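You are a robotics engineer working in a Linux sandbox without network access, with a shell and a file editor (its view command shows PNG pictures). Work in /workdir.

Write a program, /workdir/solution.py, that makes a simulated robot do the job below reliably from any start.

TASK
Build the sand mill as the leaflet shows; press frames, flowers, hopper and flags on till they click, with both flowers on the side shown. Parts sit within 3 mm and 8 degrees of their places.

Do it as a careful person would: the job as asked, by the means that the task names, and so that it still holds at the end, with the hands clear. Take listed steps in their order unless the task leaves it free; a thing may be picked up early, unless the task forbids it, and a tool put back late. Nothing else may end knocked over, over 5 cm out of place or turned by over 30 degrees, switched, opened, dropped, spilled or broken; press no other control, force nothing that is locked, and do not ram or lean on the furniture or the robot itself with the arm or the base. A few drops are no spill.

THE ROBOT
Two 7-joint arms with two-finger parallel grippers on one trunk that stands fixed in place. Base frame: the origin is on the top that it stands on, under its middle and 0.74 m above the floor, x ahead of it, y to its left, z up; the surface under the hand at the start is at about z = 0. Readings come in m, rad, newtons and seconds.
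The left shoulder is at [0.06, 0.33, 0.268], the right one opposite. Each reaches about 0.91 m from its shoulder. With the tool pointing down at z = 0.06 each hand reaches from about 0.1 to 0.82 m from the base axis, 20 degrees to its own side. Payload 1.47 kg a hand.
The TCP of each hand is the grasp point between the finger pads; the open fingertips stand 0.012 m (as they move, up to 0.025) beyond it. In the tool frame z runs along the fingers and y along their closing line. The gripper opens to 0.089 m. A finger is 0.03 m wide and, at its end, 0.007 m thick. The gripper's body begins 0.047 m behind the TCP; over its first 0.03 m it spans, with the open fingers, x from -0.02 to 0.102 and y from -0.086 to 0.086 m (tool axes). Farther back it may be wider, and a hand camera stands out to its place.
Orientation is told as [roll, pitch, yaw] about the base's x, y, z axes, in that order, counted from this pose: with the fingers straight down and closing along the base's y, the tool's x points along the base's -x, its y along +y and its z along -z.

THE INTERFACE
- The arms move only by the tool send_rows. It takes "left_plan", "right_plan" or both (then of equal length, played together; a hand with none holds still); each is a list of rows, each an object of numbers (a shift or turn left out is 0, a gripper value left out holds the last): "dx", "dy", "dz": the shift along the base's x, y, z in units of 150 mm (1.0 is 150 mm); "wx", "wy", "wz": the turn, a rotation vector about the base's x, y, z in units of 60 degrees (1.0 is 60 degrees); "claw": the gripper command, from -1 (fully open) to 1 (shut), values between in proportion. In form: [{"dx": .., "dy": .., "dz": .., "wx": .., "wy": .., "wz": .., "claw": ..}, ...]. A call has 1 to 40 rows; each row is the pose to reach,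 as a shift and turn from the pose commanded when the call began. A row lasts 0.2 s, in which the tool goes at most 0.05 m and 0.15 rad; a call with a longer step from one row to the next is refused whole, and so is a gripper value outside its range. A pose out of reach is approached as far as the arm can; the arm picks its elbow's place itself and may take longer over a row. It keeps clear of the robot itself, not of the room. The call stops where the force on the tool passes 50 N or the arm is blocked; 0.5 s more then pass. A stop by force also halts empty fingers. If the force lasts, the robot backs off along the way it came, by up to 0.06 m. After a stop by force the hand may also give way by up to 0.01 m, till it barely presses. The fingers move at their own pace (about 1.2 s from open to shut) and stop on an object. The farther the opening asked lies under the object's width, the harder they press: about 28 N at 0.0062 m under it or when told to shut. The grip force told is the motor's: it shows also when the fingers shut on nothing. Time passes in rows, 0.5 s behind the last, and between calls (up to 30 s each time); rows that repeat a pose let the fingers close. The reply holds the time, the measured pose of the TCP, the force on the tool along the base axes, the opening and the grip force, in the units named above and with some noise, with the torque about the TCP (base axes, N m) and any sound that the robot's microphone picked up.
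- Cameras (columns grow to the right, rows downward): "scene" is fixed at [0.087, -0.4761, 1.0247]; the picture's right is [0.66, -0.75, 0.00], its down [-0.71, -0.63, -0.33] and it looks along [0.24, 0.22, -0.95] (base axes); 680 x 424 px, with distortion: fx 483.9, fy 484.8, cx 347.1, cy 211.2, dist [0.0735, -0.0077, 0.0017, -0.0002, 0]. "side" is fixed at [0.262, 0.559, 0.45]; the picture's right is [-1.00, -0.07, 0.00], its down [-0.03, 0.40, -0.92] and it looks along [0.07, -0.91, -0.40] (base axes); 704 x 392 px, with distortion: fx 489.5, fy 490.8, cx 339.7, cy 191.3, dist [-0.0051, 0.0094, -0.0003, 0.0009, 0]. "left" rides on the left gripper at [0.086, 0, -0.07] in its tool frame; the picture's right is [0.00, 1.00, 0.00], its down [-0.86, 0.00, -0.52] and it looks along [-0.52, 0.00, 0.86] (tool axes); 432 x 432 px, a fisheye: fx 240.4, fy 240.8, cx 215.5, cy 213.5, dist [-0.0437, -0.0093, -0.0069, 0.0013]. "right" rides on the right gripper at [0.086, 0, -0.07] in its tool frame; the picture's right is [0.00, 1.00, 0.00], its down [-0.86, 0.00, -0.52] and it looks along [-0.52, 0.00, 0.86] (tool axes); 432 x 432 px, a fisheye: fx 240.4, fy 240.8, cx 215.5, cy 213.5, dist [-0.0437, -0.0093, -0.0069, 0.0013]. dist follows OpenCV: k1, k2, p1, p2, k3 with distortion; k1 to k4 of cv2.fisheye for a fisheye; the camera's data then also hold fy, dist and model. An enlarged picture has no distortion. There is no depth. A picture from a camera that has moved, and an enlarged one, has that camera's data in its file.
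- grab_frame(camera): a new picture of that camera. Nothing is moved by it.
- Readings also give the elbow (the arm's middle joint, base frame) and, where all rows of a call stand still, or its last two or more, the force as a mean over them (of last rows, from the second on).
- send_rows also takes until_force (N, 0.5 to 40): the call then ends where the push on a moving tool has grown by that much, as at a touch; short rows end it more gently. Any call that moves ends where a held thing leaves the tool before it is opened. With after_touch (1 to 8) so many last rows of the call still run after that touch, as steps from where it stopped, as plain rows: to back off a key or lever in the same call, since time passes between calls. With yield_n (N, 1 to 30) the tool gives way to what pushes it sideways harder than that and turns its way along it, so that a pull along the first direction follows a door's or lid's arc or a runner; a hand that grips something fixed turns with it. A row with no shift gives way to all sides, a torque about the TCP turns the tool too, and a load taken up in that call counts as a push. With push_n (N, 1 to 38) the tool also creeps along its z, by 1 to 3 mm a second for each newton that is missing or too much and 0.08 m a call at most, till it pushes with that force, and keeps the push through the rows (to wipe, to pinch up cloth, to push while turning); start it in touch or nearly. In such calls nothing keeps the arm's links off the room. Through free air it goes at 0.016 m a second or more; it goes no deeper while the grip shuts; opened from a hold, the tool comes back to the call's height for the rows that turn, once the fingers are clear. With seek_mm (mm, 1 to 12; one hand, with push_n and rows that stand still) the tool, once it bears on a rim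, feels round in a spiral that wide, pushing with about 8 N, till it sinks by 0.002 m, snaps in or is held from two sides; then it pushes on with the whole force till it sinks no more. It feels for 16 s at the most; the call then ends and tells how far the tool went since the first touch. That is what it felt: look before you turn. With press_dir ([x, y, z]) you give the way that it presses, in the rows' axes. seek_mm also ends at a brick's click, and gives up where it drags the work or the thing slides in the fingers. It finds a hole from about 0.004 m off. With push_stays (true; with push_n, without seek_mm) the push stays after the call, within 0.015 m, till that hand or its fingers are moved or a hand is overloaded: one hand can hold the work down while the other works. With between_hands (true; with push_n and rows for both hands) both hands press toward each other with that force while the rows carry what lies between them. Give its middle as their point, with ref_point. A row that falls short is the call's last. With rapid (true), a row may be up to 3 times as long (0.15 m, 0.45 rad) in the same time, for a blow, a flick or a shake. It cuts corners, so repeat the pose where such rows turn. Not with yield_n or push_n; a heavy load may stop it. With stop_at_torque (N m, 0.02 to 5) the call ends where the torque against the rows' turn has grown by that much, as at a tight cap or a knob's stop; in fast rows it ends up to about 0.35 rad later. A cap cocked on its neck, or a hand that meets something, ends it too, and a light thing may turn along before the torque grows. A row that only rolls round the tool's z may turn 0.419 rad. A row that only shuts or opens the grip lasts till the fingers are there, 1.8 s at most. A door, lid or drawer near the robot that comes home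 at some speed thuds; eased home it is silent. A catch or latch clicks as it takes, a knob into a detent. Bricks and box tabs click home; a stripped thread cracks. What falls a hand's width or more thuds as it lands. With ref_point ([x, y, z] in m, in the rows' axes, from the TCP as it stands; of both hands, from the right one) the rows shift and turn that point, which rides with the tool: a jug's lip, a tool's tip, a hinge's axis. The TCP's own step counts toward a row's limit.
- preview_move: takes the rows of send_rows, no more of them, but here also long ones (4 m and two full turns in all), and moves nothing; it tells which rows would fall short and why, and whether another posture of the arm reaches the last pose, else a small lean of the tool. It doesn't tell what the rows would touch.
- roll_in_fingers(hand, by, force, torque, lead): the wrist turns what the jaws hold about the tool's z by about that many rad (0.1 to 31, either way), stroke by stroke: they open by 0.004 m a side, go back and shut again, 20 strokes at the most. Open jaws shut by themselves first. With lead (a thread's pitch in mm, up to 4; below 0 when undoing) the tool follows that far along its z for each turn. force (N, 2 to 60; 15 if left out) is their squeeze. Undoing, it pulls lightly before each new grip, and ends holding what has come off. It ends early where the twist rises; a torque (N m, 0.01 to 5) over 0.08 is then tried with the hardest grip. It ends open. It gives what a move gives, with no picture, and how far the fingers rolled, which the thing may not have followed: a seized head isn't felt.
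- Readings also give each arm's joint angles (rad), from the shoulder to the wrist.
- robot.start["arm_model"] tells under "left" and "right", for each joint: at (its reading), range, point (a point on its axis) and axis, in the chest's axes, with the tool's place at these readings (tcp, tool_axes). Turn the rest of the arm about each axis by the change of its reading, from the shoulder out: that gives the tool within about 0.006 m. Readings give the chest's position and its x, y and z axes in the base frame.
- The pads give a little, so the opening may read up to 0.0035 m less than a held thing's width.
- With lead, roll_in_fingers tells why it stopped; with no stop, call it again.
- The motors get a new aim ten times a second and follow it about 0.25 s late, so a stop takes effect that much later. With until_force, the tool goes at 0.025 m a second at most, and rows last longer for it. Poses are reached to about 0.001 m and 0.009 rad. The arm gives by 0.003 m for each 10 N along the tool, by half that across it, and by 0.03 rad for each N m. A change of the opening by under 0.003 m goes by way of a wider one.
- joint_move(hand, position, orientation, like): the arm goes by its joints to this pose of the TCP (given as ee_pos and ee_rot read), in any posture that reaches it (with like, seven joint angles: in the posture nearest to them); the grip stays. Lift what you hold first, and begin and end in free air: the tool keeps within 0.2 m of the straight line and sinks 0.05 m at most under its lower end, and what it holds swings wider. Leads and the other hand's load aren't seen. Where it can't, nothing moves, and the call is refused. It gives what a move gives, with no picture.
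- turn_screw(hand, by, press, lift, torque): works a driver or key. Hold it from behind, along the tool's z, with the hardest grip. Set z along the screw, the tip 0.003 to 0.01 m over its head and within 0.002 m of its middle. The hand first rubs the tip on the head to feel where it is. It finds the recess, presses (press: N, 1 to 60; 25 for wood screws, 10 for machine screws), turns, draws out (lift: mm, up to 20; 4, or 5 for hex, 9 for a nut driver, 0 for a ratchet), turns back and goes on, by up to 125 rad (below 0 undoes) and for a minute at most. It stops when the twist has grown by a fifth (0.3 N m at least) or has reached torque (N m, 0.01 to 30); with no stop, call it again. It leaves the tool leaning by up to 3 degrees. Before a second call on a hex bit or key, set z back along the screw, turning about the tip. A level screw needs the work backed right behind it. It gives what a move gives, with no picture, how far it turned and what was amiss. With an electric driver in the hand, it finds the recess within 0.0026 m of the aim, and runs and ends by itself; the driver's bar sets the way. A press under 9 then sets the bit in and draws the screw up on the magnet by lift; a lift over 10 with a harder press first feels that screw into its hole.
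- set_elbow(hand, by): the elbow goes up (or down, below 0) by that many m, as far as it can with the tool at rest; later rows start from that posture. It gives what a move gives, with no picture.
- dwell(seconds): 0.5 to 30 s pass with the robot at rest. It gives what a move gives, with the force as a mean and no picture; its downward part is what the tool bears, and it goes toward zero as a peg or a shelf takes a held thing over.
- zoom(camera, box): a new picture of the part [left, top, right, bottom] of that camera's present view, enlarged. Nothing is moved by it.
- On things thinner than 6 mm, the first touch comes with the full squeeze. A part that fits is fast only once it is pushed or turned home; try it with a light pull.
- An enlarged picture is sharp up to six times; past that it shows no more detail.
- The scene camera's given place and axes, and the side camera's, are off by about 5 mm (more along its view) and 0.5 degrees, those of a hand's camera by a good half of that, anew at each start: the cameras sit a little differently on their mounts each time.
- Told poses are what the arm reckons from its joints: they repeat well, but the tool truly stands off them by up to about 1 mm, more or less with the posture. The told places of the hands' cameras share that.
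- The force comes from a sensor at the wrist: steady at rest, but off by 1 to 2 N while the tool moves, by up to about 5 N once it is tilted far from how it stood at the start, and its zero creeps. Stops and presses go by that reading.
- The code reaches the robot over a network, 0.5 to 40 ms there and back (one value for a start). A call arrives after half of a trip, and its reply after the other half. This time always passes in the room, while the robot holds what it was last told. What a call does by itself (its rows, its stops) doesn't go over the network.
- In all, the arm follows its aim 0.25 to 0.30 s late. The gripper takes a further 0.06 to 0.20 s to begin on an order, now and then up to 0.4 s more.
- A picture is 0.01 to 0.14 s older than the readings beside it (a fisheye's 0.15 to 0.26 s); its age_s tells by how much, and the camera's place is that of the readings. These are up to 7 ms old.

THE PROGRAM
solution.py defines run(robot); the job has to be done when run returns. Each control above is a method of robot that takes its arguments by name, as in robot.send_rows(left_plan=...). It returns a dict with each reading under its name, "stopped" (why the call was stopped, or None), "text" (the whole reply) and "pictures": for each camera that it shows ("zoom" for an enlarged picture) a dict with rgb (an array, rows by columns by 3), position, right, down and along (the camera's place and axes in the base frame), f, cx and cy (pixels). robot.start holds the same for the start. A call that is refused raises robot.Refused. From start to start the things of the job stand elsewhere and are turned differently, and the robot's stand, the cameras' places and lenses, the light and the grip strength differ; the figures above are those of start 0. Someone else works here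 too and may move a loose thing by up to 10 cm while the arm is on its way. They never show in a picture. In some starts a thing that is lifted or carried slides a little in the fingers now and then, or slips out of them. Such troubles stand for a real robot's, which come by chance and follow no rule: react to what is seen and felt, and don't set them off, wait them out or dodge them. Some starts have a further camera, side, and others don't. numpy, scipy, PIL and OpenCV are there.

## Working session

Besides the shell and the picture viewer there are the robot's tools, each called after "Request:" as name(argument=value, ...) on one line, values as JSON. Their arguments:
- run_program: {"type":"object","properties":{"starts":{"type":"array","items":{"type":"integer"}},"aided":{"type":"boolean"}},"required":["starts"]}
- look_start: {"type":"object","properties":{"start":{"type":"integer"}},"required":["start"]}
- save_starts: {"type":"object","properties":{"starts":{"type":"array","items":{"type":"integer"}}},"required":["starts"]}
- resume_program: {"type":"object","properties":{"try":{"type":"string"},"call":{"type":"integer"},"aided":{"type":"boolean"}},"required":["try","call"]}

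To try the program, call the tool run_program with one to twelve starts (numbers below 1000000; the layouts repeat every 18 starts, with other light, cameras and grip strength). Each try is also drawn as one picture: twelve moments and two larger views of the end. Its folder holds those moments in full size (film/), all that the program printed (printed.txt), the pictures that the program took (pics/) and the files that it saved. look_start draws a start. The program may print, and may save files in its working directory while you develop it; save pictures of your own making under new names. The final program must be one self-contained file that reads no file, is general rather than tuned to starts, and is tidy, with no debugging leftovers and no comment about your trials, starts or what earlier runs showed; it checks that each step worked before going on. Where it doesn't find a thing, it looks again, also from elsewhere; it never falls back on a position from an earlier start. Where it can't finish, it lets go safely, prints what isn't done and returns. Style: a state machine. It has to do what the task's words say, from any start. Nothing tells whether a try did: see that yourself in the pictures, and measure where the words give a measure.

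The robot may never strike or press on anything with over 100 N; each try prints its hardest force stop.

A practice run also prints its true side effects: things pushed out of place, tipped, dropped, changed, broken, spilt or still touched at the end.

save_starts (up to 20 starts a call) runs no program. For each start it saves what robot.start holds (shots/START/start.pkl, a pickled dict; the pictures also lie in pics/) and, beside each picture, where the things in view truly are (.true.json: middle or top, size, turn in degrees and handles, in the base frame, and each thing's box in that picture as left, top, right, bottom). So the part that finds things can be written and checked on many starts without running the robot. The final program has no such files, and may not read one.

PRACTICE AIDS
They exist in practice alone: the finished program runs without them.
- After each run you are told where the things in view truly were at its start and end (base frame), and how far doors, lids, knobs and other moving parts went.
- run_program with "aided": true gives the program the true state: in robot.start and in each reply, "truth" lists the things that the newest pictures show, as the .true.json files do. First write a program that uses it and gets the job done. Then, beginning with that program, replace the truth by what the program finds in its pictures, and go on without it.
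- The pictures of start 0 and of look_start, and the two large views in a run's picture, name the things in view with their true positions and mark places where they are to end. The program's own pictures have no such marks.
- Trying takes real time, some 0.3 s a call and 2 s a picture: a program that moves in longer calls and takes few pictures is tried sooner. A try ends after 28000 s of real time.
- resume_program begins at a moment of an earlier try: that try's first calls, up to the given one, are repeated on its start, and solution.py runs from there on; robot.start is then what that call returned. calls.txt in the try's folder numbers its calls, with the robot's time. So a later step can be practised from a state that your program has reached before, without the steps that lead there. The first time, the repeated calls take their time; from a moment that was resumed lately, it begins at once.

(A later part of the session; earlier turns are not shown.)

```bash
cd /workdir && cat src/e_arm.py src/f_hand.py
```

```text
# ---------------------------------------------------------------------------
# The robot's shape and kinematics
# ---------------------------------------------------------------------------

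WIDE_OPEN = 88.8 * MM
# Boxes in mm (x, y and z, each from and to). A finger's count from its pad's tip, the others from the TCP.
FINGER_BOXES = np.array([(-15, 15, 0, 7, -38, 0), (-9, 9, 0, 12, -38, -10), (-15, 15, 3, 19, -54, -38),
                         (-10, 10, 10, 34, -69, -48)])
PALM_BOXES = np.array([(-22, 22, -53, 53, -77, -47), (-32, 32, -53, 53, -110, -77), (-39, 39, -50, 50, -150, -110),
                       (66, 104, -16, 16, -100, -58), (30, 80, -6, 6, -120, -85)])
JOINT_GIVE = np.array([0.8, 0.8, 1.2, 1.4, 1.4, 1.2, 1.2]) * 1e-3   # rad for each N m
# Balls in the base frame (centre and radius) that hold the stand between the arms.
TRUNK_BALLS = np.array([(0, 0, 0.02, 0.055), (0, 0, 0.06, 0.055), (0, 0, 0.1, 0.045), (0.045, 0, 0.105, 0.04),
                        *((-0.015 - 0.012 * i, 0, 0.14 + 0.04 * i, 0.035) for i in range(16))])


def tip_reach(width):
    """How far the fingertips stand beyond the TCP: their linkage swings on an arc."""
    return math.sqrt((55 * MM) ** 2 - (width / 2 - 8.9 * MM) ** 2) - 30 * MM


def fingers_mesh():
    """The open fingers as the hand's own camera sees them."""
    tip = tip_reach(WIDE_OPEN) / MM
    pads = prism(oblong(15, 3.5), tip - 36, tip).copies((0,), (-49.1, 49.1))
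    return pads + prism(oblong(9, 2), tip - 36, tip - 10).copies((0,), (-54.6, 54.6))


FINGERS = Kind("fingers", "dark", fingers_mesh(), 2, [])


def gripper_boxes(width):
    """The gripper at that opening as boxes in the tool frame: n x 3 axes x (from, to)."""
    finger = FINGER_BOXES.reshape(-1, 3, 2) * MM + np.array([0, width / 2, tip_reach(width)])[:, None]
    other = finger.copy()
    other[:, 1] = -finger[:, 1, ::-1]
    links = np.array([(-10, 10), (-42, 42), (-85, -44)]) * MM + np.outer(EY, (-width / 2, width / 2))
    return np.concatenate([finger, other, [links], PALM_BOXES.reshape(-1, 3, 2) * MM])


def box_corners(boxes):
    return np.array([corner for box in boxes for corner in itertools.product(*box)])


def box_triangles(boxes, margin=0.0):
    return np.concatenate([
        prism(oblong(*(np.ptp(box[:2], axis=1) / 2 + margin)) + box[:2].mean(1), box[2, 0] - margin,
              box[2, 1] + margin).triangles for box in boxes])


def box_balls(boxes, size):
    """Balls that fill the boxes, one for each cell of about that size."""
    balls = []
    for box in boxes:
        cells = np.ceil(np.ptp(box, axis=1) / size - 1e-6).astype(int)
        side = np.ptp(box, axis=1) / cells
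        centres = box[:, 0] + (np.indices(cells).reshape(3, -1).T + 0.5) * side
        balls.append(np.c_[centres, np.full(len(centres), 0.42 * norm(side))])
    return np.concatenate(balls)


def box_distance(boxes, points):
    """For each point, the distance to the nearest box (below 0 inside)."""
    beyond = np.abs(points[:, None] - boxes.mean(2)) - np.ptp(boxes, axis=2) / 2
    return (np.linalg.norm(np.maximum(beyond, 0), axis=2) + np.minimum(beyond.max(2), 0)).min(1)


def balls_at(T, balls):
    """The balls at one pose or at many."""
    centres = balls[:, :3] @ T[..., :3, :3].swapaxes(-1, -2) + T[..., None, :3, 3]
    return np.concatenate([centres, np.broadcast_to(balls[:, 3:], centres[..., :1].shape)], -1)


def ball_gaps(a, b):
    """The gaps between two sets of balls: ... x len(a) x len(b)."""
    p, q = a[..., :3], b[..., :3].swapaxes(-1, -2)
    squares = (p * p).sum(-1, keepdims=True) + (q * q).sum(-2, keepdims=True) - 2 * p @ q
    return np.sqrt(np.abs(squares)) - a[..., None, 3] - b[..., None, :, 3]


class Arm:
    """One arm's kinematics. Postures are arrays of seven angles, and may come many at once."""

    def __init__(self, model, chest):
        self.known = np.array(model["at"])
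        self.limits = np.array(model["range"])
        self.points = apply(chest, model["point"])
        self.axes = unit(np.array(model["axis"]) @ chest[:3, :3].T)
        self.tool = chest @ pose(model["tcp"], Rotation.from_matrix(np.array(model["tool_axes"]).T).as_matrix())
        self.shoulder, self.mirror = self.points[1], np.sign(self.axes[0, 2])
        self._crosses = np.array([np.cross(np.eye(3), axis) for axis in self.axes])
        self._wrap_in_balls()

    def _wrap_in_balls(self):
        shoulder, upper, elbow, wrist, flange = self.points[[1, 2, 3, 5, 6]]
        rise, side, out, across = unit(upper - shoulder), *self.axes[[1, 3, 5]] * self.mirror
        fore = self.axes[4] * np.sign(self.axes[4] @ (wrist - elbow))
        along = self.tool[:3, 2]
        balls = [(0, shoulder * [1, 1, 0] - 0.025 * EZ, 0.07)]
        balls += [(0, shoulder * [1, 1, share], 0.055) for share in np.linspace(0.15, 1, 7)]
        balls += [(1, shoulder + side * d, 0.06) for d in (0.04, 0.08)]
        balls += [(2, shoulder + rise * a + side * d, 0.056) for a, d in ((0.06, 0.075), (0.12, 0.045), (0.18, 0.005))]
        balls += [(3, upper - 0.06 * rise, 0.054), (3, elbow, 0.056), (3, elbow - 0.06 * out, 0.056)]
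        balls += [(4, (elbow + wrist - 0.24 * fore) / 2 - 0.06 * out, 0.052), (4, wrist - 0.23 * fore - 0.025 * out, 0.052)]
        balls += [(5, wrist - fore * a - across * d, r) for a, d, r in (
            (0.19, 0, 0.045), (0.145, 0.005, 0.04), (0.1, 0.035, 0.037), (0.05, 0.06, 0.04), (0, 0.055, 0.046))]
        balls += [(6, wrist, 0.05), (6, (wrist + flange - 0.095 * along) / 2, 0.047)]
        balls += [(6, flange - along * a, 0.046) for a in (0.02, 0.055, 0.09)]
        self.links = np.array([link for link, _, _ in balls])
        self.centres = np.array([[*centre, 1] for _, centre, _ in balls])
        self.radii = np.array([radius for _, _, radius in balls])

    def motions(self, postures):
        """How the foot and each link have moved from the known posture: ... x 8 x 4 x 4."""
        angles = (np.asarray(postures) - self.known)[..., None, None]
        joints = np.zeros(angles.shape[:-2] + (4, 4))
        joints[..., :3, :3] = np.sin(angles) * self._crosses + (1 - np.cos(angles)) * (self._crosses @ self._crosses)
        joints[..., :3, 3] = -np.einsum("...ij,...j->...i", joints[..., :3, :3], self.points)
        joints += np.eye(4)
        chain = [np.broadcast_to(np.eye(4), joints[..., 0, :, :].shape)]
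        for i in range(7):
            chain.append(chain[-1] @ joints[..., i, :, :])
        return np.stack(chain, -3)

    def tool_at(self, postures):
        return self.motions(postures)[..., 7, :, :] @ self.tool

    def balls(self, postures):
        centres = np.einsum("...ij,...j->...i", self.motions(postures)[..., self.links, :, :], self.centres)
        centres[..., 3] = self.radii
        return centres

    def twists(self, links):
        """How the tool shifts and turns with each joint: ... x 7 x 6."""
        joints, tcp = links[..., :7, :3, :], (links[..., 7:, :, :] @ self.tool)[..., :3, 3]
        axes = (joints[..., :3] @ self.axes[..., None])[..., 0]
        points = (joints[..., :3] @ self.points[..., None])[..., 0] + joints[..., 3]
        return np.concatenate([np.cross(axes, tcp - points), axes], -1)

    def give(self, posture, force, lever):
        """The shift and turn by which the tool yields to a force that acts so far from the TCP."""
        links = self.motions(posture)
        J, along = self.twists(links), (links[7] @ self.tool)[:3, 2]
        wrench = np.r_[force, np.cross(lever, force)]
        yielding = J.T @ (JOINT_GIVE * (J @ wrench)) + wrench * np.repeat([0.17 * MM, 0.022], 3)
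        return yielding[:3] + 0.11 * MM * along * (along @ force), yielding[3:]

    def solve(self, goals, seeds, elbow_freedom=1.0):
        """Postures near the seeds that reach the goals, and which of them do so within the joints' ranges."""
        q = np.array(seeds, float)
        freedom = np.array([1, 1, elbow_freedom, 1, 1, 1, 1])
        for _ in range(14):
            links = self.motions(q)
            tools = links[:, 7] @ self.tool
            miss = np.c_[goals[..., :3, 3] - tools[:, :3, 3],
                         0.3 * rotvec(goals[..., :3, :3] @ tools[:, :3, :3].swapaxes(1, 2))]
            if np.abs(miss).max() < 1e-4:
                break
            J = self.twists(links) * np.repeat([1, 0.3], 3) * freedom[:, None]
            step = (J @ np.linalg.solve(J.swapaxes(1, 2) @ J + 1e-4 * np.eye(6), miss[..., None]))[..., 0] * freedom
            q += step / np.maximum(1, np.abs(step).max(1, keepdims=True) / 0.7)
        q[:, ::2] = wrap(q[:, ::2])
        within = ((q > self.limits[:, 0] + 0.1) & (q < self.limits[:, 1] - 0.1)).all(1)
        return q, within & (np.abs(miss).max(1) < 1e-3)

    def follow(self, posture, poses):
        """The postures that rows through these poses lead to, or None if the arm cannot follow them."""
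        path = [np.asarray(posture)]
        for T in poses:
            q, good = self.solve(T, path[-1:])
            if not good[0] or np.abs(q[0] - path[-1]).max() > 0.45:
                return None
            path.append(q[0])

    def strain(self, q):
        """How awkward postures are."""
        spare = np.minimum(q - self.limits[:, 0], self.limits[:, 1] - q)
        straight_wrist = np.maximum(0, 0.45 - np.abs(q[..., 5]))
        return (0.8 * np.abs(q[..., 2]) + 0.25 * np.abs(q[..., 4]) + 0.08 * np.abs(q[..., 6]) + 3 * straight_wrist
                + 3 * np.maximum(0, 0.35 - spare).sum(-1) + 1.5 * np.maximum(0, 1.1 - q[..., 3]))

    def choices(self, goals):
        """For each of many goals nine postures, and their strains: infinite where they do not reach it."""
        way = goals[:, :3, 3] - 0.2 * goals[:, :3, 2] - self.shoulder
        seeds = np.array([(heading(to) * self.mirror - 0.7 * elbow, 0, elbow, 2, roll, 1.2, 0)
                          for to in way for elbow in (0, -0.7, 0.7) for roll in (0, -1.6, 1.6)])
        goals = np.repeat(goals, 9, 0)
        left_over = rotvec(self.tool_at(seeds)[:, :3, :3].swapaxes(1, 2) @ goals[:, :3, :3])[:, 2]
        seeds[:, 6] = left_over * np.sign(self.axes[6] @ self.tool[:3, 2])
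        q, good = self.solve(goals, seeds, elbow_freedom=0.15)
        return q.reshape(-1, 9, 7), np.where(good, self.strain(q), np.inf).reshape(-1, 9)

    def postures(self, goal):
        """The different postures that reach the goal, the easiest first."""
        (q,), (strains,) = self.choices(goal[None])
        q = q[np.argsort(strains)[:np.isfinite(strains).sum()]]
        return [p for i, p in enumerate(q) if not (np.abs(q[:i] - p).max(1, initial=0) < 0.3).any()]


# ---------------------------------------------------------------------------
# Driving the robot
# ---------------------------------------------------------------------------

class Trouble(Exception):
    """A step did not go as planned."""


class Lost(Trouble):
    """Something is not where it was thought to be."""


class Hand:
    """One arm with its gripper and camera."""

    def __init__(self, rig, name):
        self.rig, self.name = rig, name
        start = rig.robot.start
        self.arm = Arm(start["arm_model"][name], pose(start["chest position"], np.array(start["chest axes"]).T))
        self.camera = Camera()
        self.first_view, self.first_pose = View(start["pictures"][name], self.camera), self.pose
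        self.mount = inv(self.pose) @ self.first_view.told
        self.aim = self.pose
        self.exit = None                         # while it is in among things, the pose by which it gets out
        self.load, self.hold = None, np.eye(4)   # the part in the fingers, and its pose in the tool frame

    def reading(self, what):
        return np.array(self.rig.readings[f"{self.name}_{what}"], float)

    @property
    def other(self):
        return self.rig.hands[self is self.rig.hands[0]]

    @property
    def pose(self):
        return pose(self.reading("ee_pos"), Rotation.from_euler("xyz", self.reading("ee_rot")).as_matrix()) @ TOOL_DOWN

    @property
    def posture(self):
        return self.reading("joint angles")

    @property
    def width(self):
        return float(np.clip(self.reading("width"), 0, WIDE_OPEN))

    @property
    def force(self):
        return self.reading("wrist_force")

    def tool_balls(self):
        """Balls that hold the gripper and its load, in the tool frame."""
        balls = box_balls(gripper_boxes(self.width), 36 * MM)
        if self.load:
            skin = apply(self.hold, self.load.kind.skin)
            balls = np.r_[balls, [(*point, 10 * MM) for point in skin[spread(skin, 20 * MM)]]]
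        return balls

    def balls(self, postures=None):
        """Balls that hold arm, gripper and load in all those postures, or as they are now."""
        postures = self.posture if postures is None else postures
        tool = balls_at(self.arm.tool_at(postures), self.tool_balls())
        return np.concatenate([self.arm.balls(postures), tool], -2).reshape(-1, 4)

    def looking(self, target, azimuth, elevation, distance):
        """The tool's pose that lets the camera look at the target. The azimuth counts toward the hand's own side."""
        axes = (turn(EZ * azimuth * DEG * -self.arm.mirror) @ turn(EY * elevation * DEG))[:3, [1, 2, 0]]
        return pose(target - axes[:, 2] * distance, axes) @ inv(self.mount)

    def view_from(self, tool):
        """What the camera's geometry would be with the tool at that pose."""
        view = self.first_view.copy()
        view.told = tool @ self.mount
        return view

    def rows(self, poses, width=None):
        """The poses as an argument of send_rows."""
        plan = []
        for T in poses:
            by, vector = gap(self.aim, T)
            plan.append(dict(zip(("dx", "dy", "dz", "wx", "wy", "wz"), np.r_[by / 0.15, vector / (60 * DEG)].tolist())))
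            if width is not None:
                plan[-1]["claw"] = float(np.clip(1 - 2 * width / WIDE_OPEN, -1, 1))
        return {f"{self.name}_plan": plan}

    def lift_off(self, width):
        """End a push: let the strain go where the tool stands, and back away along the fingers."""
        poses = [self.pose, self.pose @ shift(z=-4 * MM), self.pose @ shift(z=-10 * MM)]
        self.aim = self.pose if self.rig.call("send_rows", **self.rows(poses, width))["stopped"] else poses[-1]

    def glide(self, goal, step=15 * MM, width=None, **options):
        """Go straight to the goal. Tells whether a touch that the options wait for ended it."""
        while True:
            poses = line(self.aim, goal, step, 0.1)
            stopped = self.rig.call("send_rows", **self.rows(poses[:40], width), **options)["stopped"]
            if not stopped:
                self.aim = poses[:40][-1]
                if len(poses) <= 40:
                    return False
            elif "as much as was asked" in stopped:
                way = unit(gap(self.aim, goal)[0])
                self.aim = moved(self.aim, way * (gap(self.aim, self.pose)[0] @ way))
                return True
            else:
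                self.aim = self.pose
                if self.load or "left the tool" not in stopped:
                    raise Lost(f"the {self.name} hand was stopped: {stopped}")

    def feel(self, goal, force=3, step=1 * MM):
        """Go gently toward the goal till the tool touches something. Tells how much of the way is left."""
        self.glide(goal, step, until_force=force)
        return norm(gap(self.aim, goal)[0])

    def grip(self, width):
        self.rig.call("send_rows", **self.rows([self.aim] * 2, width))

    def jump(self, posture, goal=None):
        """Go by the joints to a posture."""
        goal = self.arm.tool_at(posture) if goal is None else goal
        angles = Rotation.from_matrix((goal @ TOOL_DOWN)[:3, :3]).as_euler("xyz")
        reply = self.rig.call("joint_move", hand=self.name, position=goal[:3, 3].tolist(),
                              orientation=angles.tolist(), like=np.asarray(posture).tolist())
        self.aim = self.pose if reply["stopped"] else goal
        if reply["stopped"]:
            raise Lost(f"the {self.name} arm was stopped: {reply['stopped']}")

    def bearing(self, T, force):
        """The aim at which the yielding arm stands at pose T while its fingertips push with that force."""
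        return moved(T, *self.arm.give(self.posture, force, T[:3, 2] * tip_reach(self.width)))


class Rig:
    """The robot: its newest readings, its hands and its cameras."""

    def __init__(self, robot):
        self.robot = robot
        self.readings = dict(robot.start)
        self.snaps = self.pops = 0   # how often joints were heard to click, and to come open again
        self.at_rest = True
        self.hands = [Hand(self, "left"), Hand(self, "right")]

    @property
    def clicks(self):
        return self.snaps - self.pops

    def call(self, control, **arguments):
        try:
            reply = getattr(self.robot, control)(**arguments)
        except self.robot.Refused as refusal:
            raise Trouble(f"{control} was refused: {refusal}") from None
        self.readings.update(reply)
        heard = " ".join(re.findall("heard:.*", reply["text"]))
        self.snaps += heard.count("snap") + heard.count("click")
        self.pops += heard.count("pop")
        self.at_rest = control in ("dwell", "zoom", "grab_frame")
        return reply

    def step(self, aims):
        """Take some hands at once to aims close by, and let the forces settle."""
        plans = {}
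        for hand, aim in aims.items():
            plans.update(hand.rows([aim] * 3))
        stopped = self.call("send_rows", **plans)["stopped"]
        for hand, aim in aims.items():
            hand.aim = hand.pose if stopped else aim

    def view(self, picture, hand):
        own, other = (apply(h.pose, box_triangles(gripper_boxes(h.width)[:end], 1 * MM))
                      for h, end in ((hand, -2), (hand.other, None)))
        balls = [h.arm.balls(h.posture) for h in self.hands]
        return View(picture, hand.camera, np.r_[own, other], np.concatenate(balls + [TRUNK_BALLS]))

    def picture(self, control, hand, **arguments):
        if not self.at_rest:
            self.call("dwell", seconds=0.5)
        pictures = self.call(control, camera=hand.name, **arguments)["pictures"]
        return self.view(next(iter(pictures.values())), hand)

    def wide_view(self, hand):
        view = self.picture("grab_frame", hand)
        view.balance()
        return view

    def close_view(self, hand, points, margin=8 * MM):
        """An enlarged view of the points from a hand's camera, or None if it does not look their way."""
        lens = hand.view_from(hand.pose)
        rays = apply(inv(lens.pose), points)
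        rays = rays[(unit(rays)[:, 2] > math.cos(50 * DEG)) & (unit(rays)[:, 1] < 0.5)]
        if len(rays) < 0.4 * len(points):
            return None
        slopes = rays[:, :2] / rays[:, 2:]
        middle, half = (slopes.min(0) + slopes.max(0)) / 2, np.ptp(slopes, axis=0).max() / 2 + margin / rays[:, 2].mean()
        ends = lens.project(apply(lens.pose, [(*(middle + (0, side * half)), 1) for side in (-1, 1)]), rim=np.inf)
        box = np.clip([ends[:, 0].mean() - 12, ends[0, 1], ends[:, 0].mean() + 12, ends[1, 1] + 1], 0, lens.size[0])
        return self.picture("zoom", hand, box=box.astype(int).tolist())
```

```bash
cd /workdir && cat src/h_world.py src/i_move.py src/j_grasp.py
```

```text
# ---------------------------------------------------------------------------
# What stands where
# ---------------------------------------------------------------------------

def best_run(values):
    """First and last index of the run of values with the greatest sum."""
    sums = np.r_[0, np.cumsum(values)]
    end = int(np.argmax(sums - np.minimum.accumulate(sums)))
    return int(np.argmin(sums[:end + 1])), end - 1


def table_corners(views):
    """The least and the greatest x and y of the table's top."""
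    xs, ys = np.arange(-0.4, 1.0, 4 * MM), np.arange(-1.3, 1.3, 2 * MM)
    labels = np.array([view.read(view.labels, lattice(xs, ys, [0])[:, :, 0], COLOURS.index("dark")) for view in views])
    wood, wall = ((labels == COLOURS.index(name)).sum(0) for name in ("wood", "other"))
    table = 2 * wood > wall
    right, left = best_run(table[(xs > 0.1) & (xs < 0.6)].mean(0) - 0.2)
    near, far = best_run(table[:, right:left].mean(1) - 0.1)
    return np.array([xs[near], ys[right]]), np.array([xs[far], ys[left]])


@dataclass(eq=False)
class Seat:
    """A part's place in the mill."""

    kind: Kind
    local: np.ndarray   # its pose in the base's frame
    bearers: list       # the seats of the parts that guide and bear it
    free: float         # so far out of the seat it is free of them
    drop: float = 0.0   # so far out it is let go; with 0 it is pressed in till it clicks
    filled: bool = False

    @property
    def clicks(self):
        return bool(self.bearers) and not self.drop


def leaflet_seats():
    """The seats in the leaflet's order. The base's sockets are on its +y side, and the flowers go on +x."""
    seats = []

    def add(kind, place, bearers, free, drop=0, axes=np.eye(4)):
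        seats.append(Seat(kind, pose(np.array(place) * MM) @ axes, bearers, free * MM, drop * MM))
        return seats[-1]

    across, level = turn(EZ * 90 * DEG), turn(EY * 90 * DEG)
    base = add(BASE, (0, 0, 0), [], 0)
    lower = [base] + [add(TALL_FRAME, (x, 0, 16), [base], 10, axes=across) for x in (-30, 30)]
    big_wheel = add(BIG_WHEEL, (0, 0, 55.6), lower, 51, 11, level)
    floor = add(FLOOR, (0, 0, 95.8), lower, 7.5, 5.5)
    upper = [floor] + [add(SHORT_FRAME, (x, 0, 107.8), [floor], 10, axes=across) for x in (-30, 30)]
    small_wheel = add(SMALL_WHEEL, (0, 0, 138.6), upper, 42, 11, level)
    roof = add(ROOF, (0, 0, 169.7), upper, 7.5, 5.5)
    add(FLOWER, (38, 0, 55.6), [big_wheel], 10, axes=level)
    add(FLOWER, (38, 0, 138.6), [small_wheel], 10, axes=level)
    add(RAKE, (62, 40, 5), [base], 23, 6)
    add(SPADE, (-62, 40, 5), [base], 23, 6)
    hopper = add(HOPPER, (0, 0, 176.7), [roof], 9)
    add(FLAG, (42, 0, 181.7), [roof, hopper], 9)
    add(FLAG, (-42, 0, 181.7), [roof, hopper], 9)
    add(SIEVE, (0, 0, 212), [roof, hopper], 12, 3)
    return seats


class World:
    """The table, with walls at its right and far edges, and the things on it."""

    def __init__(self, views):
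        for view in views:
            view.balance()
        self.low, self.high = table_corners(views)
        self.ground = 0.29   # all below is taken as filled until it has been looked at
        self.site = None     # where the mill is built
        self.seats = leaflet_seats()
        self.loose, self.fixtures = [], []
        self.clutter = np.zeros((0, 3))

    def but(self, **changes):
        world = copy.copy(self)
        vars(world).update(changes)
        return world

    def without(self, *parts):
        return self.but(loose=[part for part in self.loose if part not in parts])

    def before(self, seat):
        """The world with the mill built up to that seat."""
        return self.but(seats=[replace(earlier, filled=True) for earlier in self.seats[:self.seats.index(seat)]])

    def seated(self, seat):
        return Part(seat.kind, self.site @ seat.local)

    def way_out(self, seat):
        return self.site[:3, 0] if seat.kind is FLOWER else EZ

    @property
    def mill(self):
        return [self.seated(seat) for seat in self.seats if seat.filled]

    @property
    def open_seats(self):
        return [seat for seat in self.seats if not seat.filled]

    @property
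    def things(self):
        return self.mill + self.loose + self.fixtures

    def points(self):
        return np.concatenate([self.clutter] + [part.skin for part in self.things])

    def wall_gaps(self, points):
        return np.minimum(points[..., 1] - self.low[1], self.high[0] - points[..., 0])


# ---------------------------------------------------------------------------
# Free ways for the arms
# ---------------------------------------------------------------------------

JOINT_LEVERS = np.array([0.5, 0.55, 0.45, 0.45, 0.25, 0.28, 0.1])   # about how far each joint swings things


class Space:
    """The room that one arm has, as things stand now."""

    def __init__(self, world, hand, avoid=np.zeros((0, 4))):
        self.world, self.hand, self.arm = world, hand, hand.arm
        points = world.points()
        self.things = cKDTree(np.r_[points[spread(points, 7 * MM)], [-EZ]])
        self.avoid = np.r_[TRUNK_BALLS, hand.other.arm.balls(hand.other.posture)[self.arm.links == 0], avoid]
        self.tool = hand.tool_balls()

    def spare(self, postures, at_work=False):
        """For each posture, the least gap beyond the margins. At work the gripper may be near things."""
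        links = np.r_[self.arm.links, np.full(len(self.tool), 7)]
        balls = np.concatenate([self.arm.balls(postures), balls_at(self.arm.tool_at(postures), self.tool)], 1)
        outer = balls[:, (links >= 3) & (links < (7 if at_work else 8))]
        centres, radii = outer[..., :3], outer[..., 3]
        upper = balls[:, links == 2]
        gaps = [self.world.wall_gaps(centres) - radii - (12 if at_work else 22) * MM,
                self.world.wall_gaps(upper[..., :3]) - upper[..., 3] - 8 * MM,
                centres[..., 2] - radii - self.world.ground - 15 * MM,
                self.things.query(centres, distance_upper_bound=0.085)[0] - radii - 14 * MM,
                ball_gaps(balls[:, links >= 2], self.avoid).min(2) - 20 * MM,
                ball_gaps(balls[:, links >= 5], balls[:, links <= 2]).min(2) - (32 if at_work else 25) * MM,
                ball_gaps(balls[:, links == 7], balls[:, (links == 3) | (links == 4)]).min(2) - 20 * MM]
        return np.concatenate(gaps, 1).min(1)

    def strains(self, goals, at_work=False):
        """For each of many poses, the strain of the easiest free posture."""
        postures, strains = self.arm.choices(goals)
        reached = np.isfinite(strains)
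        if reached.any():
            strains[reached] += np.where(self.spare(postures[reached], at_work) > 0, 0, np.inf)
        return strains.min(1)

    def passable(self, a, b, allowances):
        """Whether the straight way between two postures is free. At its ends it may be as tight as allowed."""
        length = norm((b - a) * JOINT_LEVERS)
        along = np.linspace(0, length, 2 + int(length / 0.015))
        least = sum(allowance * np.clip(1.3 - d / 0.08, 0, 1) for allowance, d in zip(allowances, (along, length - along)))
        postures = np.linspace(a, b, len(along))
        return all((self.spare(postures[part]) >= least[part]).all() for part in (slice(None, None, 5), slice(None)))

    def route(self, goal):
        """Postures to pass on a free way to the goal posture, or None."""
        ends = np.array([self.hand.posture, goal])
        allowances = np.minimum(self.spare(ends) - 2 * MM, 0)
        if self.passable(*ends, allowances):
            return [goal]
        nodes = np.r_[ends, self.byways(ends)]
        allowances = np.r_[allowances, np.zeros(len(nodes) - 2)]
        lengths = np.linalg.norm((nodes[:, None] - nodes) * JOINT_LEVERS, axis=2) + 0.12
        lengths[0, 1] = lengths[1, 0] = 0
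        free = set()
        for _ in range(1200):
            before = dijkstra(lengths, indices=0, return_predecessors=True)[1]
            way = [1]
            while way[0] > 0:
                way.insert(0, before[way[0]])
            if way[0] < 0:
                break
            for i, j in zip(way, way[1:]):
                if (i, j) not in free and not self.passable(nodes[i], nodes[j], allowances[[i, j]]):
                    lengths[i, j] = lengths[j, i] = 0
                    for k in {i, j} - {0, 1}:
                        lengths[k] *= 1.1
                    break
                free.add((i, j))
            else:
                return list(nodes[way[1:]])
        return None

    def byways(self, ends):
        """Free postures above, behind and between two postures."""
        tools = self.arm.tool_at(ends)
        raised = [(moved(T @ shift(z=-back), EZ * rise), q) for T, q in zip(tools, ends)
                  for back in (0, 0.05, 0.12) for rise in (0.02, 0.07, 0.14, 0.24)]
        postures, good = self.arm.solve(*map(np.array, zip(*raised)))
        spreads = np.linspace(0.02, 0.4, 500)[:, None] / np.maximum(JOINT_LEVERS, 0.3)
        scattered = ends[0] + RANDOM.random((500, 1)) * (ends[1] - ends[0]) + RANDOM.normal(size=(500, 7)) * spreads
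        scattered = np.clip(scattered, self.arm.limits[:, 0] + 0.15, self.arm.limits[:, 1] - 0.15)
        postures = np.r_[postures[good], scattered]
        places = self.arm.tool_at(postures)[:, :3, 3]
        postures = postures[(self.spare(postures) > 5 * MM) & (places[:, 0] > self.world.low[0]) & (places[:, 2] < 0.6)]
        return np.r_[postures[:60], RANDOM.permutation(postures[60:])[:60]]

    def path(self, posture, poses, allowance=0.0):
        """The postures that rows through the poses lead to from a first one, or None if they are not free."""
        path = self.arm.follow(posture, [T for A, B in zip(poses, poses[1:]) for T in line(A, B, 0.03, 0.2)])
        return path if path is not None and self.spare(path, at_work=True).min() > -allowance else None

    def work(self, poses):
        """The easiest postures in which rows lead through the poses, or None."""
        for posture in self.arm.postures(poses[0]):
            if self.spare(posture[None], at_work=True)[0] > 0:
                path = self.path(posture, poses)
                if path is not None:
                    return path
        return None


def travel(world, hand, posture, goal):
    """Take a hand round everything to the goal pose in about that posture. Tells whether there was a way."""
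    route = Space(world, hand, hand.other.balls()).route(posture)
    while route:
        tools = hand.arm.tool_at(np.linspace(hand.posture, route[0], 9))[:, :3, 3]
        bulge = np.linalg.norm(tools - np.linspace(tools[0], tools[-1], 9), axis=1).max()
        if bulge > 0.12 or tools[[0, -1], 2].min() - tools[:, 2].min() > 0.03:
            route.insert(0, (hand.posture + route[0]) / 2)
        else:
            hand.jump(route.pop(0), None if route else goal)
    return route is not None


def visit(world, hand, goals, avoid=np.zeros((0, 4))):
    """Take a hand to the first of the goals that it can get to in free air. Tells whether there was one."""
    space = Space(world, hand, np.r_[hand.other.balls(), avoid])
    for goal in goals:
        for posture in hand.arm.postures(goal):
            if space.spare(posture[None])[0] > 5 * MM and travel(world, hand, posture, goal):
                return True
    return False


def perches(world, hand):
    """Poses high up on a hand's own side, from which it overlooks the mill if it can."""
    target = world.site[:3, 3] + 0.08 * EZ
    poses = [hand.looking(target, azimuth, elevation, distance) for distance in (0.38, 0.48, 0.58)
             for elevation in (40, 55) for azimuth in (-80, -55, -105, -30)]
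    return poses + [moved(TOOL_DOWN, hand.arm.shoulder + (x, y, 0.15)) for y in (0, 0.15) for x in (0.3, 0.4, 0.2)]


def make_way(world, hand, balls):
    """Take a hand out of the room that the balls need. Tells whether it is out."""
    if ball_gaps(hand.balls()[np.sum(hand.arm.links < 2):], balls).min() > 24 * MM:
        return True
    return hand.exit is None and visit(world, hand, perches(world, hand), balls)


def reach(world, hand, poses):
    """Take a hand to the first of the poses so that rows lead through the others. Returns the postures on that way."""
    space = Space(world, hand)
    path = space.work(poses)
    if path is None or not make_way(world, hand.other, hand.balls(path)):
        raise Trouble(f"no room to work for the {hand.name} hand")
    if not travel(world, hand, path[0], poses[0]):
        make_way(world, hand.other, hand.balls(np.r_[np.linspace(hand.posture, path[0], 6), path]))
        if not travel(world, hand, path[0], poses[0]):
            raise Trouble(f"no free way for the {hand.name} arm")
    path = space.path(hand.posture, poses, allowance=8 * MM)
    if path is None:
        raise Trouble(f"the {hand.name} arm arrived in a posture that leaves it no room")
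    return path


# ---------------------------------------------------------------------------
# Ways to hold the parts
# ---------------------------------------------------------------------------

@dataclass(eq=False)
class Grasp:
    tool: np.ndarray   # the tool's pose in the part's frame
    width: float
    opening: float     # of the fingers on their way in and out
    cost: float
    seats: bool        # whether the part may be put into the mill by it
    spins: bool        # whether it fits at any turn about the part's z

    def closed_at(self, width):
        """Whether fingers that have stopped at that width hold the part as meant."""
        return abs(width - self.width) < 2 * MM + 0.08 * self.width

    def twins(self, part):
        """The like grasps round the part's z. On something round, one of them closes level."""
        if self.spins or not part.kind.folds:
            level = heading(part.pose[2]) - heading(self.tool[:, 1]) + 90 * DEG
            angles = level + np.arange(0, 360, 15) * DEG
        else:
            angles = np.arange(0, 360, 360 // part.kind.folds) * DEG
        return [replace(self, tool=turn(EZ * angle) @ self.tool) for angle in angles]


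def pinches(point, approach, across, width, depth, pitches, gape=16, cost=0.0, seats=False, spins=False):
    """Grasps that close across a point, with the pads' foremost corner so deep beyond it (all in mm).

    The tool comes along the approach, pitched either way about the closing line, with its camera on either side.
    """
    grasps = []
    for pitch in sorted({sign * pitch * DEG for pitch in pitches for sign in (1, -1)}):
        z = turn(across * pitch)[:3, :3] @ approach
        tips = (point + approach * (depth - 14 * abs(math.sin(pitch)))) * MM
        for y in (across, -across):
            tool = pose(tips - z * tip_reach(width * MM), np.c_[np.cross(y, z), y, z])
            opening = min((width + gape) * MM, WIDE_OPEN)
            grasps.append(Grasp(tool, width * MM, opening, cost + 1.5 * pitch ** 2, seats, spins))
    return grasps


def frame_grasps(notch):
    grasps = pinches((0, 0, notch + 12), -EZ, EY, 7.7, 0, (0, 15, 30), 18, seats=True)
    return grasps + pinches((0, 0, 8), -EY, EX, 55.5, 2.5, (0, 20))


def wheel_grasps(radius):
    grasps = pinches((0, 0, 0), -EX, EY, 2 * radius - 3, 0.6 * radius, (0,), 18, seats=True)
    return grasps + pinches((0, 0, 41), -EX, EY, 6, 8, (0, 25))


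def plate_grasps():
    grasps = []
    for x in (0, 18):
        grasps += pinches((x, 0, 6), -EZ, EY, 58, 4.6, (0, 15, 30), cost=x / 20, seats=True)
        grasps += pinches((x, 0, 6), -EZ, EY, 58, 4.6, (0,), 7, cost=1.5 + x / 20, seats=True)
    return grasps + pinches((24, 0, 6), EZ, EY, 58, 4.6, (0, 20)) + pinches((28, 29, 6), -EY, EZ, 12, 12, (0, 25))


def flower_grasps():
    from_face = pinches((0, 0, 11.5), -EZ, EY, 36.5, 10, (20, 30, 40), seats=True)
    camera_on_top = [grasp for grasp in from_face if grasp.tool[2, 0] < 0]
    return (camera_on_top + pinches((0, 0, 11.5), -EZ, EY, 36.5, 8, (0, 55))
            + pinches((0, 0, 0), EZ, EY, 14.8, 7, (0, 25), spins=True))


def tool_grasps(blade):
    grasps = pinches((0, 0, blade), -EZ, EY, 3.8, 0, (0, 15, 25, 35, 45, 60), 9, seats=True)
    return grasps + pinches((0, 0, 32), -EY, EX, 7.6, 2.4, (0,), spins=True)


def flag_grasps():
    grasps = pinches((0, 0, 51), -EZ, EX, 6.8, 0, (0, 15, 30), 12, seats=True)
    for (i, z), (j, depth), (k, gape) in itertools.product(enumerate((26, 19)), enumerate((6, 3.4, 2.4)), enumerate((14, 7))):
        grasps += pinches((0, 0, z), -EX, EY, 6.8, depth, (0, 20, 40), gape, 0.3 * i + 0.4 * j + k, spins=True)
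    return grasps


GRASPS = {
    BASE: [grasp for x in (-30, 30) for grasp in pinches((x, 0, 16), -EZ, EX, 18, 10.5, (0, 15), seats=True)],
    TALL_FRAME: frame_grasps(36.6), SHORT_FRAME: frame_grasps(20), BIG_WHEEL: wheel_grasps(32), SMALL_WHEEL: wheel_grasps(24),
    FLOOR: plate_grasps(), ROOF: plate_grasps(), FLOWER: flower_grasps(), FLAG: flag_grasps(),
    SPADE: tool_grasps(70), RAKE: tool_grasps(62),
    HOPPER: (pinches((0, 0, 39), -EZ, EY, 58.2, 10, (0, 15, 30, 45), seats=True)
             + pinches((0, 0, 39), -EX, EY, 58.2, 10, (0, 20)) + pinches((0, 0, 0), EZ, EY, 15.6, 8, (0, 25))),
    SIEVE: (pinches((0, 0, 28), -EZ, EY, 13, 17, (0, 15, 30), 14, seats=True)
            + pinches((0, 0, 2), EZ, EY, 50, 8, (0, 25, 50)))}
```

```bash
cd /workdir && cat src/k_plan.py
```

```text
# ---------------------------------------------------------------------------
# Planning: which hand takes a part by which grasp, and where to
# ---------------------------------------------------------------------------

BACK = 60 * MM    # a hand comes and leaves so far along its fingers
HOVER = 45 * MM   # a held part starts its way in so far before it meets anything


@dataclass
class Errand:
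    """A part to be fetched for a seat, or without one to be set aside."""

    part: Part
    hand: Hand
    grasp: Grasp
    seat: Seat = None
    handed_over: bool = False
    cost: float = 0.0
    failures: int = 0


def backed(tool, by=BACK):
    return tool @ shift(z=-by)


def lean(tool):
    return math.acos(np.clip(-tool[2, 2], -1, 1))


def swept_boxes(width, back=0.0):
    """The gripper's boxes with some room round them, drawn out by a way back along the fingers."""
    boxes = gripper_boxes(width)
    margins = np.full((len(boxes), 3), 4 * MM)
    margins[[0, 1, 4, 5]] = (1.2 * MM, 1.2 * MM, 0.7 * MM)
    return boxes + margins[..., None] * (-1, 1) - np.outer(EZ, (back, 0))


def grippers_apart(a, b):
    """Whether two grasps leave each other room to come and go."""
    for one, other in ((a, b), (b, a)):
        balls = balls_at(inv(one.tool) @ other.tool, box_balls(gripper_boxes(other.opening), 9 * MM))
        if (box_distance(swept_boxes(one.opening, BACK), balls[:, :3]) < balls[:, 3]).any():
            return False
    return True


class Planner:
    """Plans for one part among the other things as they stand."""

    def __init__(self, world, hands, part):
        self.world, self.part = world.without(part), part
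        self.points = self.world.points()
        self.spaces = {hand: Space(self.world, hand) for hand in hands}

    def clear(self, tool, width, back=0.0):
        """Whether the gripper touches nothing at that pose and on its way back."""
        boxes = swept_boxes(width, back)
        corners = apply(tool, box_corners(boxes))
        if corners[:, 2].min() < -1.2 * MM or self.world.wall_gaps(corners).min() < 0:
            return False
        points = self.points[((self.points > corners.min(0)) & (self.points < corners.max(0))).all(1)]
        points = apply(inv(tool), points)[:, None]
        return not ((points > boxes[..., 0]) & (points < boxes[..., 1])).all(2).any()

    def fits(self, tool, grasp, way):
        """Whether the gripper has room to come and close at that pose, and to carry the part along the way."""
        return (self.clear(tool, grasp.opening, BACK)
                and all(self.clear(moved(tool, way * share), grasp.width) for share in (0, 0.3, 0.6, 1)))

    def strain(self, hand, poses):
        path = self.spaces[hand].work(poses)
        return math.inf if path is None else hand.arm.strain(path).max()

    def lift(self):
        """The way up that takes the part above its neighbours."""
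        around = np.linalg.norm((self.points - self.part.middle)[:, :2], axis=1) < self.part.kind.radius + 30 * MM
        return EZ * min(0.13, max(self.points[around, 2].max(initial=0) - self.part.skin[:, 2].min(), 0) + HOVER)

    def picks(self, grasps):
        """The errands that lift the part by a twin of one of the grasps, roughly the best first."""
        lift = self.lift()
        twins = [(grasp.cost + 1.5 * lean(self.part.pose @ twin.tool) ** 2 + 0.05 * RANDOM.random(), twin, grasp)
                 for grasp in grasps for twin in grasp.twins(self.part)]
        for cost, twin, grasp in sorted(twins, key=lambda entry: entry[0]):
            tool = self.part.pose @ twin.tool
            if lean(tool) < 65 * DEG and self.fits(tool, twin, lift):
                for hand in self.spaces:
                    strain = self.strain(hand, [backed(tool), tool, moved(tool, lift)])
                    if strain < math.inf:
                        yield grasp, Errand(self.part, hand, twin, cost=cost + strain)

    def placing(self, hand, grasp, seat):
        """The cost and the part's pose for the best way to seat it by that grasp."""
        goal, way = self.world.seated(seat).pose, self.world.way_out(seat) * (seat.free + HOVER)
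        if seat.kind.folds in (1, 2):
            goals = goal @ seat.kind.twins
        else:
            upright = heading(goal[2]) - heading(-grasp.tool[:, 2])
            goals = [goal @ turn(EZ * (upright + angle * DEG)) for angle in range(0, 360, 30)]
        best = math.inf, None
        for goal in sorted(goals, key=lambda T: lean(T @ grasp.tool)):
            tool = goal @ grasp.tool
            cost = 3 * lean(tool)
            if cost < min(best[0], 4.5) and self.fits(tool, grasp, way):
                cost += self.strain(hand, [moved(tool, way), tool, backed(tool)])
                best = (cost, goal) if cost < best[0] else best
        if seat.kind is FLOWER and best[0] < math.inf and self.backing(hand.other, seat) is None:
            return math.inf, None
        return best

    def backing(self, hand, seat):
        """The pose in which a hand can hold a wheel against the push of its flower, or None."""
        return next((tool for tool in backing_poses(self.world.seated(seat.bearers[0]).pose)
                     if self.clear(backed(tool, 4 * MM), 0, BACK) and self.strain(hand, [backed(tool), tool]) < math.inf), None)

    def direct(self, seat):
        """The best errand that takes the part to the seat in one hand, or None."""
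        placings = {(hand, grasp): self.placing(hand, grasp, seat)[0]
                    for hand in self.spaces for grasp in GRASPS[seat.kind] if grasp.seats}
        grasps = {grasp: None for (_, grasp), cost in placings.items() if cost < math.inf}
        errands = (replace(errand, seat=seat, cost=errand.cost + placings[errand.hand, grasp])
                   for grasp, errand in self.picks(grasps) if placings[errand.hand, grasp] < math.inf)
        return min(itertools.islice(errands, 16), key=lambda errand: errand.cost, default=None)

    def takings(self, hand, seat):
        """The grasps by which a hand can seat the part, the best first."""
        costs = {grasp: grasp.cost + self.placing(hand, grasp, seat)[0] for grasp in GRASPS[seat.kind] if grasp.seats}
        grasps = [grasp for grasp in sorted(costs, key=costs.get) if costs[grasp] < math.inf]
        return [twin for grasp in grasps for twin in grasp.twins(self.part)[::1 if seat.kind.folds else 3]]

    def meeting(self, giver, given, takings):
        """A grasp for the other hand and the part's pose for a handover, or None."""
        taker = giver.other
        places = lattice((0.22, 0.3, 0.38), np.arange(-0.3, 0.25, 0.08), (0.14, 0.24, 0.36)).reshape(-1, 3)
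        room = self.spaces[giver].things.query(places)[0]
        places = sorted(places[room > 0.11], key=lambda place: place[2] + abs(place[1]) + abs(place[0] - 0.3))[:20]
        turns = np.array([pose(axes=R) for R in Rotation.random(600, RANDOM).as_matrix()])
        for taken in itertools.islice((grasp for grasp in takings if grippers_apart(given, grasp)), 3):
            grasps = {giver: given, taker: taken}
            ease = sum((turns @ grasp.tool)[:, :3, 2] @ (0.2, -0.7 * hand.arm.mirror, -0.7) for hand, grasp in grasps.items())
            poses = np.array([moved(axes, place) for place in places for axes in turns[np.argsort(-ease)[:3]]])
            costs = 4 * poses[:, 2, 3] + sum(self.spaces[hand].strains(poses @ grasp.tool) for hand, grasp in grasps.items())
            for T in poses[np.argsort(costs)[:min(8, np.isfinite(costs).sum())]]:
                giving, taking = T @ given.tool, T @ taken.tool
                paths = {giver: self.spaces[giver].work([giving, backed(giving, 1.5 * BACK)]),
                         taker: self.spaces[taker].work([backed(taking, 1.5 * BACK), taking])}
                if all(path is not None and self.spaces[hand].spare(path).min() > 0 for hand, path in paths.items()) and all(
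                        ball_gaps(hand.arm.balls(path), hand.other.balls(paths[hand.other])).min() > 30 * MM
                        for hand, path in paths.items()):
                    return taken, T
        return None

    def handed_over(self, seat):
        """An errand that takes the part to the seat by way of the other hand, or None."""
        takings = {hand: self.takings(hand.other, seat) for hand in self.spaces}
        errands = (errand for _, errand in self.picks(GRASPS[seat.kind])
                   if any(grippers_apart(errand.grasp, grasp) for grasp in takings[errand.hand]))
        for errand in sorted(itertools.islice(errands, 6), key=lambda errand: errand.cost):
            if self.meeting(errand.hand, errand.grasp, takings[errand.hand]):
                return replace(errand, seat=seat, handed_over=True)
        return None

    def spot(self, hand, grasp):
        """A free place on the table, best in reach of both hands, where the hand can put the part down; or None."""
        kind, site = self.part.kind, self.world.site
        places = lattice(np.arange(0.1, 0.5, 0.02), np.arange(self.world.low[1] + 0.11, 0.3, 0.02)).reshape(-1, 2)
        feet = np.concatenate([circle(0.1) + h.arm.shoulder[:2] for h in hand.rig.hands] + [circle(0.1)])
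        filled = np.r_[self.points[:, :2], apply(site, BASE.skin * 1.3)[:, :2], feet]
        room = cKDTree(filled[spread(filled, 5 * MM)]).query(places)[0] - kind.radius
        costs = (np.linalg.norm(places - (0.28, -0.05), axis=1) + 0.4 * np.linalg.norm(places - self.part.middle[:2], axis=1)
                 - 3 * np.minimum(room, 0.04))
        laid = laid_down(kind, self.part.pose)
        lowest = apply(laid @ grasp.tool, box_corners(swept_boxes(grasp.opening)))[:, 2].min()
        laid = moved(laid, EZ * np.clip(1 * MM - lowest, 0, 15 * MM) - apply(laid, kind.middle) * (1, 1, 0))
        for i in [i for i in np.argsort(costs) if room[i] > 10 * MM][:60:2]:
            options = []
            for yaw in range(0, 360, 45):
                T = shift(*places[i]) @ turn(EZ * yaw * DEG) @ laid
                tool = T @ grasp.tool
                if self.fits(tool, grasp, HOVER * EZ):
                    options.append((self.strain(hand, [moved(tool, HOVER * EZ), tool, backed(tool)]), yaw, T))
            if options and min(options)[0] < math.inf:
                return min(options)[2]
        return None

    def aside(self):
        """An errand that sets the part aside, or None."""
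        errands = [errand for _, errand in itertools.islice(self.picks(GRASPS[self.part.kind]), 6)]
        errands.sort(key=lambda errand: errand.cost)
        return next((errand for errand in errands if self.spot(errand.hand, errand.grasp) is not None), None)


def lies_on(part, under):
    """Whether some of the part is straight above the other."""
    skin, below = part.skin, under.skin
    pairs = cKDTree(skin[:, :2]).sparse_distance_matrix(cKDTree(below[:, :2]), 1.5 * MM, output_type="ndarray")
    return len(pairs) > 0 and skin[pairs["i"], 2].mean() > below[pairs["j"], 2].mean()


def errand_for(world, hands, part, seat):
    """The errand that gets the part toward its seat, or without one out of the way; or None."""
    planner = Planner(world, hands, part)
    return seat and (planner.direct(seat) or planner.handed_over(seat)) or planner.aside()


def freeing_errand(world, hands, part, seat=None, depth=2):
    """The errand for the part, or else one that clears away what hinders it; or None."""
    hindrances = [other for other in world.loose if other is not part and other.kind is FLAG and lies_on(other, part)]
    errand = None if hindrances else errand_for(world, hands, part, seat)
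    if errand and errand.seat is seat or not depth:
        return errand
    if not hindrances:
        middle, reach = (world.seated(seat).middle, 0.3) if errand else (part.middle, 0.12)
        around = sorted((other for other in world.loose if other is not part and norm(other.middle - middle) < reach),
                        key=lambda other: norm(other.middle - middle))
        for group in [[other] for other in around] + [around] * (len(around) > 1):
            freed = errand_for(world.without(*group), hands, part, seat)
            if freed and (freed.seat or not errand):
                hindrances = group
                break
    clearing = (freeing_errand(world, hands, other, depth=depth - 1) for other in hindrances)
    return next(filter(None, clearing), None) or errand or errand_for(world, hands, part, seat)


def backing_poses(wheel):
    """Poses in which shut fingertips stand against the short end of a seated wheel's axle, the best first."""
    axis = wheel[:3, 2]
    side = unit(np.cross(axis, EZ))
    level = pose(apply(wheel, -36 * MM * EZ), np.c_[np.cross(side, axis), side, axis])
    return [level @ turn(EZ * roll * DEG) @ turn(EY * -pitch * DEG) @ shift(-edge * MM, 3.5 * MM, -tip_reach(0)) @ turn(EZ * spin * DEG)
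            for roll in (0, 30, -30) for pitch, spin, edge in ((20, 0, 13), (30, 0, 14), (30, 90, 6.5), (30, -90, 6.5))]


def crowding(world):
    """The loose parts that lie where the mill is to be, or too near it to be picked up once it has grown."""
    footprint = cKDTree(apply(world.site, BASE.skin)[:, :2])
    parts = []
    for part in world.loose:
        if part.kind is not BASE:
            x, y, _ = np.abs(apply(inv(world.site), part.middle))
            by_tower = math.hypot(max(x - 0.05, 0), max(y - 0.03, 0)) < 0.07 and part.kind not in (TALL_FRAME, BIG_WHEEL)
            if by_tower or footprint.query(part.skin[:, :2])[0].min() < 5 * MM:
                parts.append(part)
    return parts


def workable(world, hands):
    """Whether the right hand has room for the flowers and the tools at the world's site."""
    tools = [part for part in world.loose if part.kind in (RAKE, SPADE)]
    for seat in world.seats:
        if seat.kind in (FLOWER, RAKE, SPADE):
            planner = Planner(world.before(seat).but(loose=tools), hands, world.seated(seat))
            if not any(planner.placing(hands[1], grasp, seat)[0] < math.inf for grasp in GRASPS[seat.kind] if grasp.seats):
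                return False
    return True


def choose_site(world, hands, base):
    """Where to build: where the base lies if that will do, or else close by with the flowers' side to the right."""
    sites = [shift(x, base.pose[1, 3] + y) @ turn(EZ * -90 * DEG)
             for x in np.arange(0.24, 0.41, 0.02) for y in np.arange(-0.08, 0.09, 0.02)]
    if abs(wrap(heading(base.pose[:, 0]) + 90 * DEG)) < 15 * DEG:
        sites.append(base.pose)
    fixed = world.but(loose=[]).points()
    fixed = cKDTree(fixed[fixed[:, 2] < 0.05, :2])
    options = []
    for site in sites:
        crowd = crowding(world.but(site=site))
        room = fixed.query(apply(site, BASE.skin[::5])[:, :2])[0].min()
        if room > (0 if site is base.pose else 10 * MM) and not any(part.kind in (SHORT_FRAME, RAKE, SPADE) for part in crowd):
            cost = norm(gap(site, base.pose)[0]) + abs(site[0, 3] - 0.32) + 0.1 * (len(crowd) + (site is not base.pose))
            options.append((cost, world.but(site=site).without(base, *crowd)))
    for _, option in sorted(options, key=lambda entry: entry[0]):
        if workable(option, hands):
            return option.site
    raise Lost("there is no room to build the mill")


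def next_errand(world, hands):
    """What to do next for the first open seat."""
    seat = world.open_seats[0]
    crowd = crowding(world) if len(world.mill) <= 1 else []
    if crowd:
        errands = [freeing_errand(world, hands, part) for part in crowd[:1]]
    else:
        errands = [freeing_errand(world, hands, part, seat) for part in world.loose if part.kind is seat.kind]
    if not any(errands):
        raise Lost(f"no way was found to fetch the {seat.kind.name}")
    return min(filter(None, errands), key=lambda errand: (errand.seat is None, errand.handed_over, errand.cost))
```

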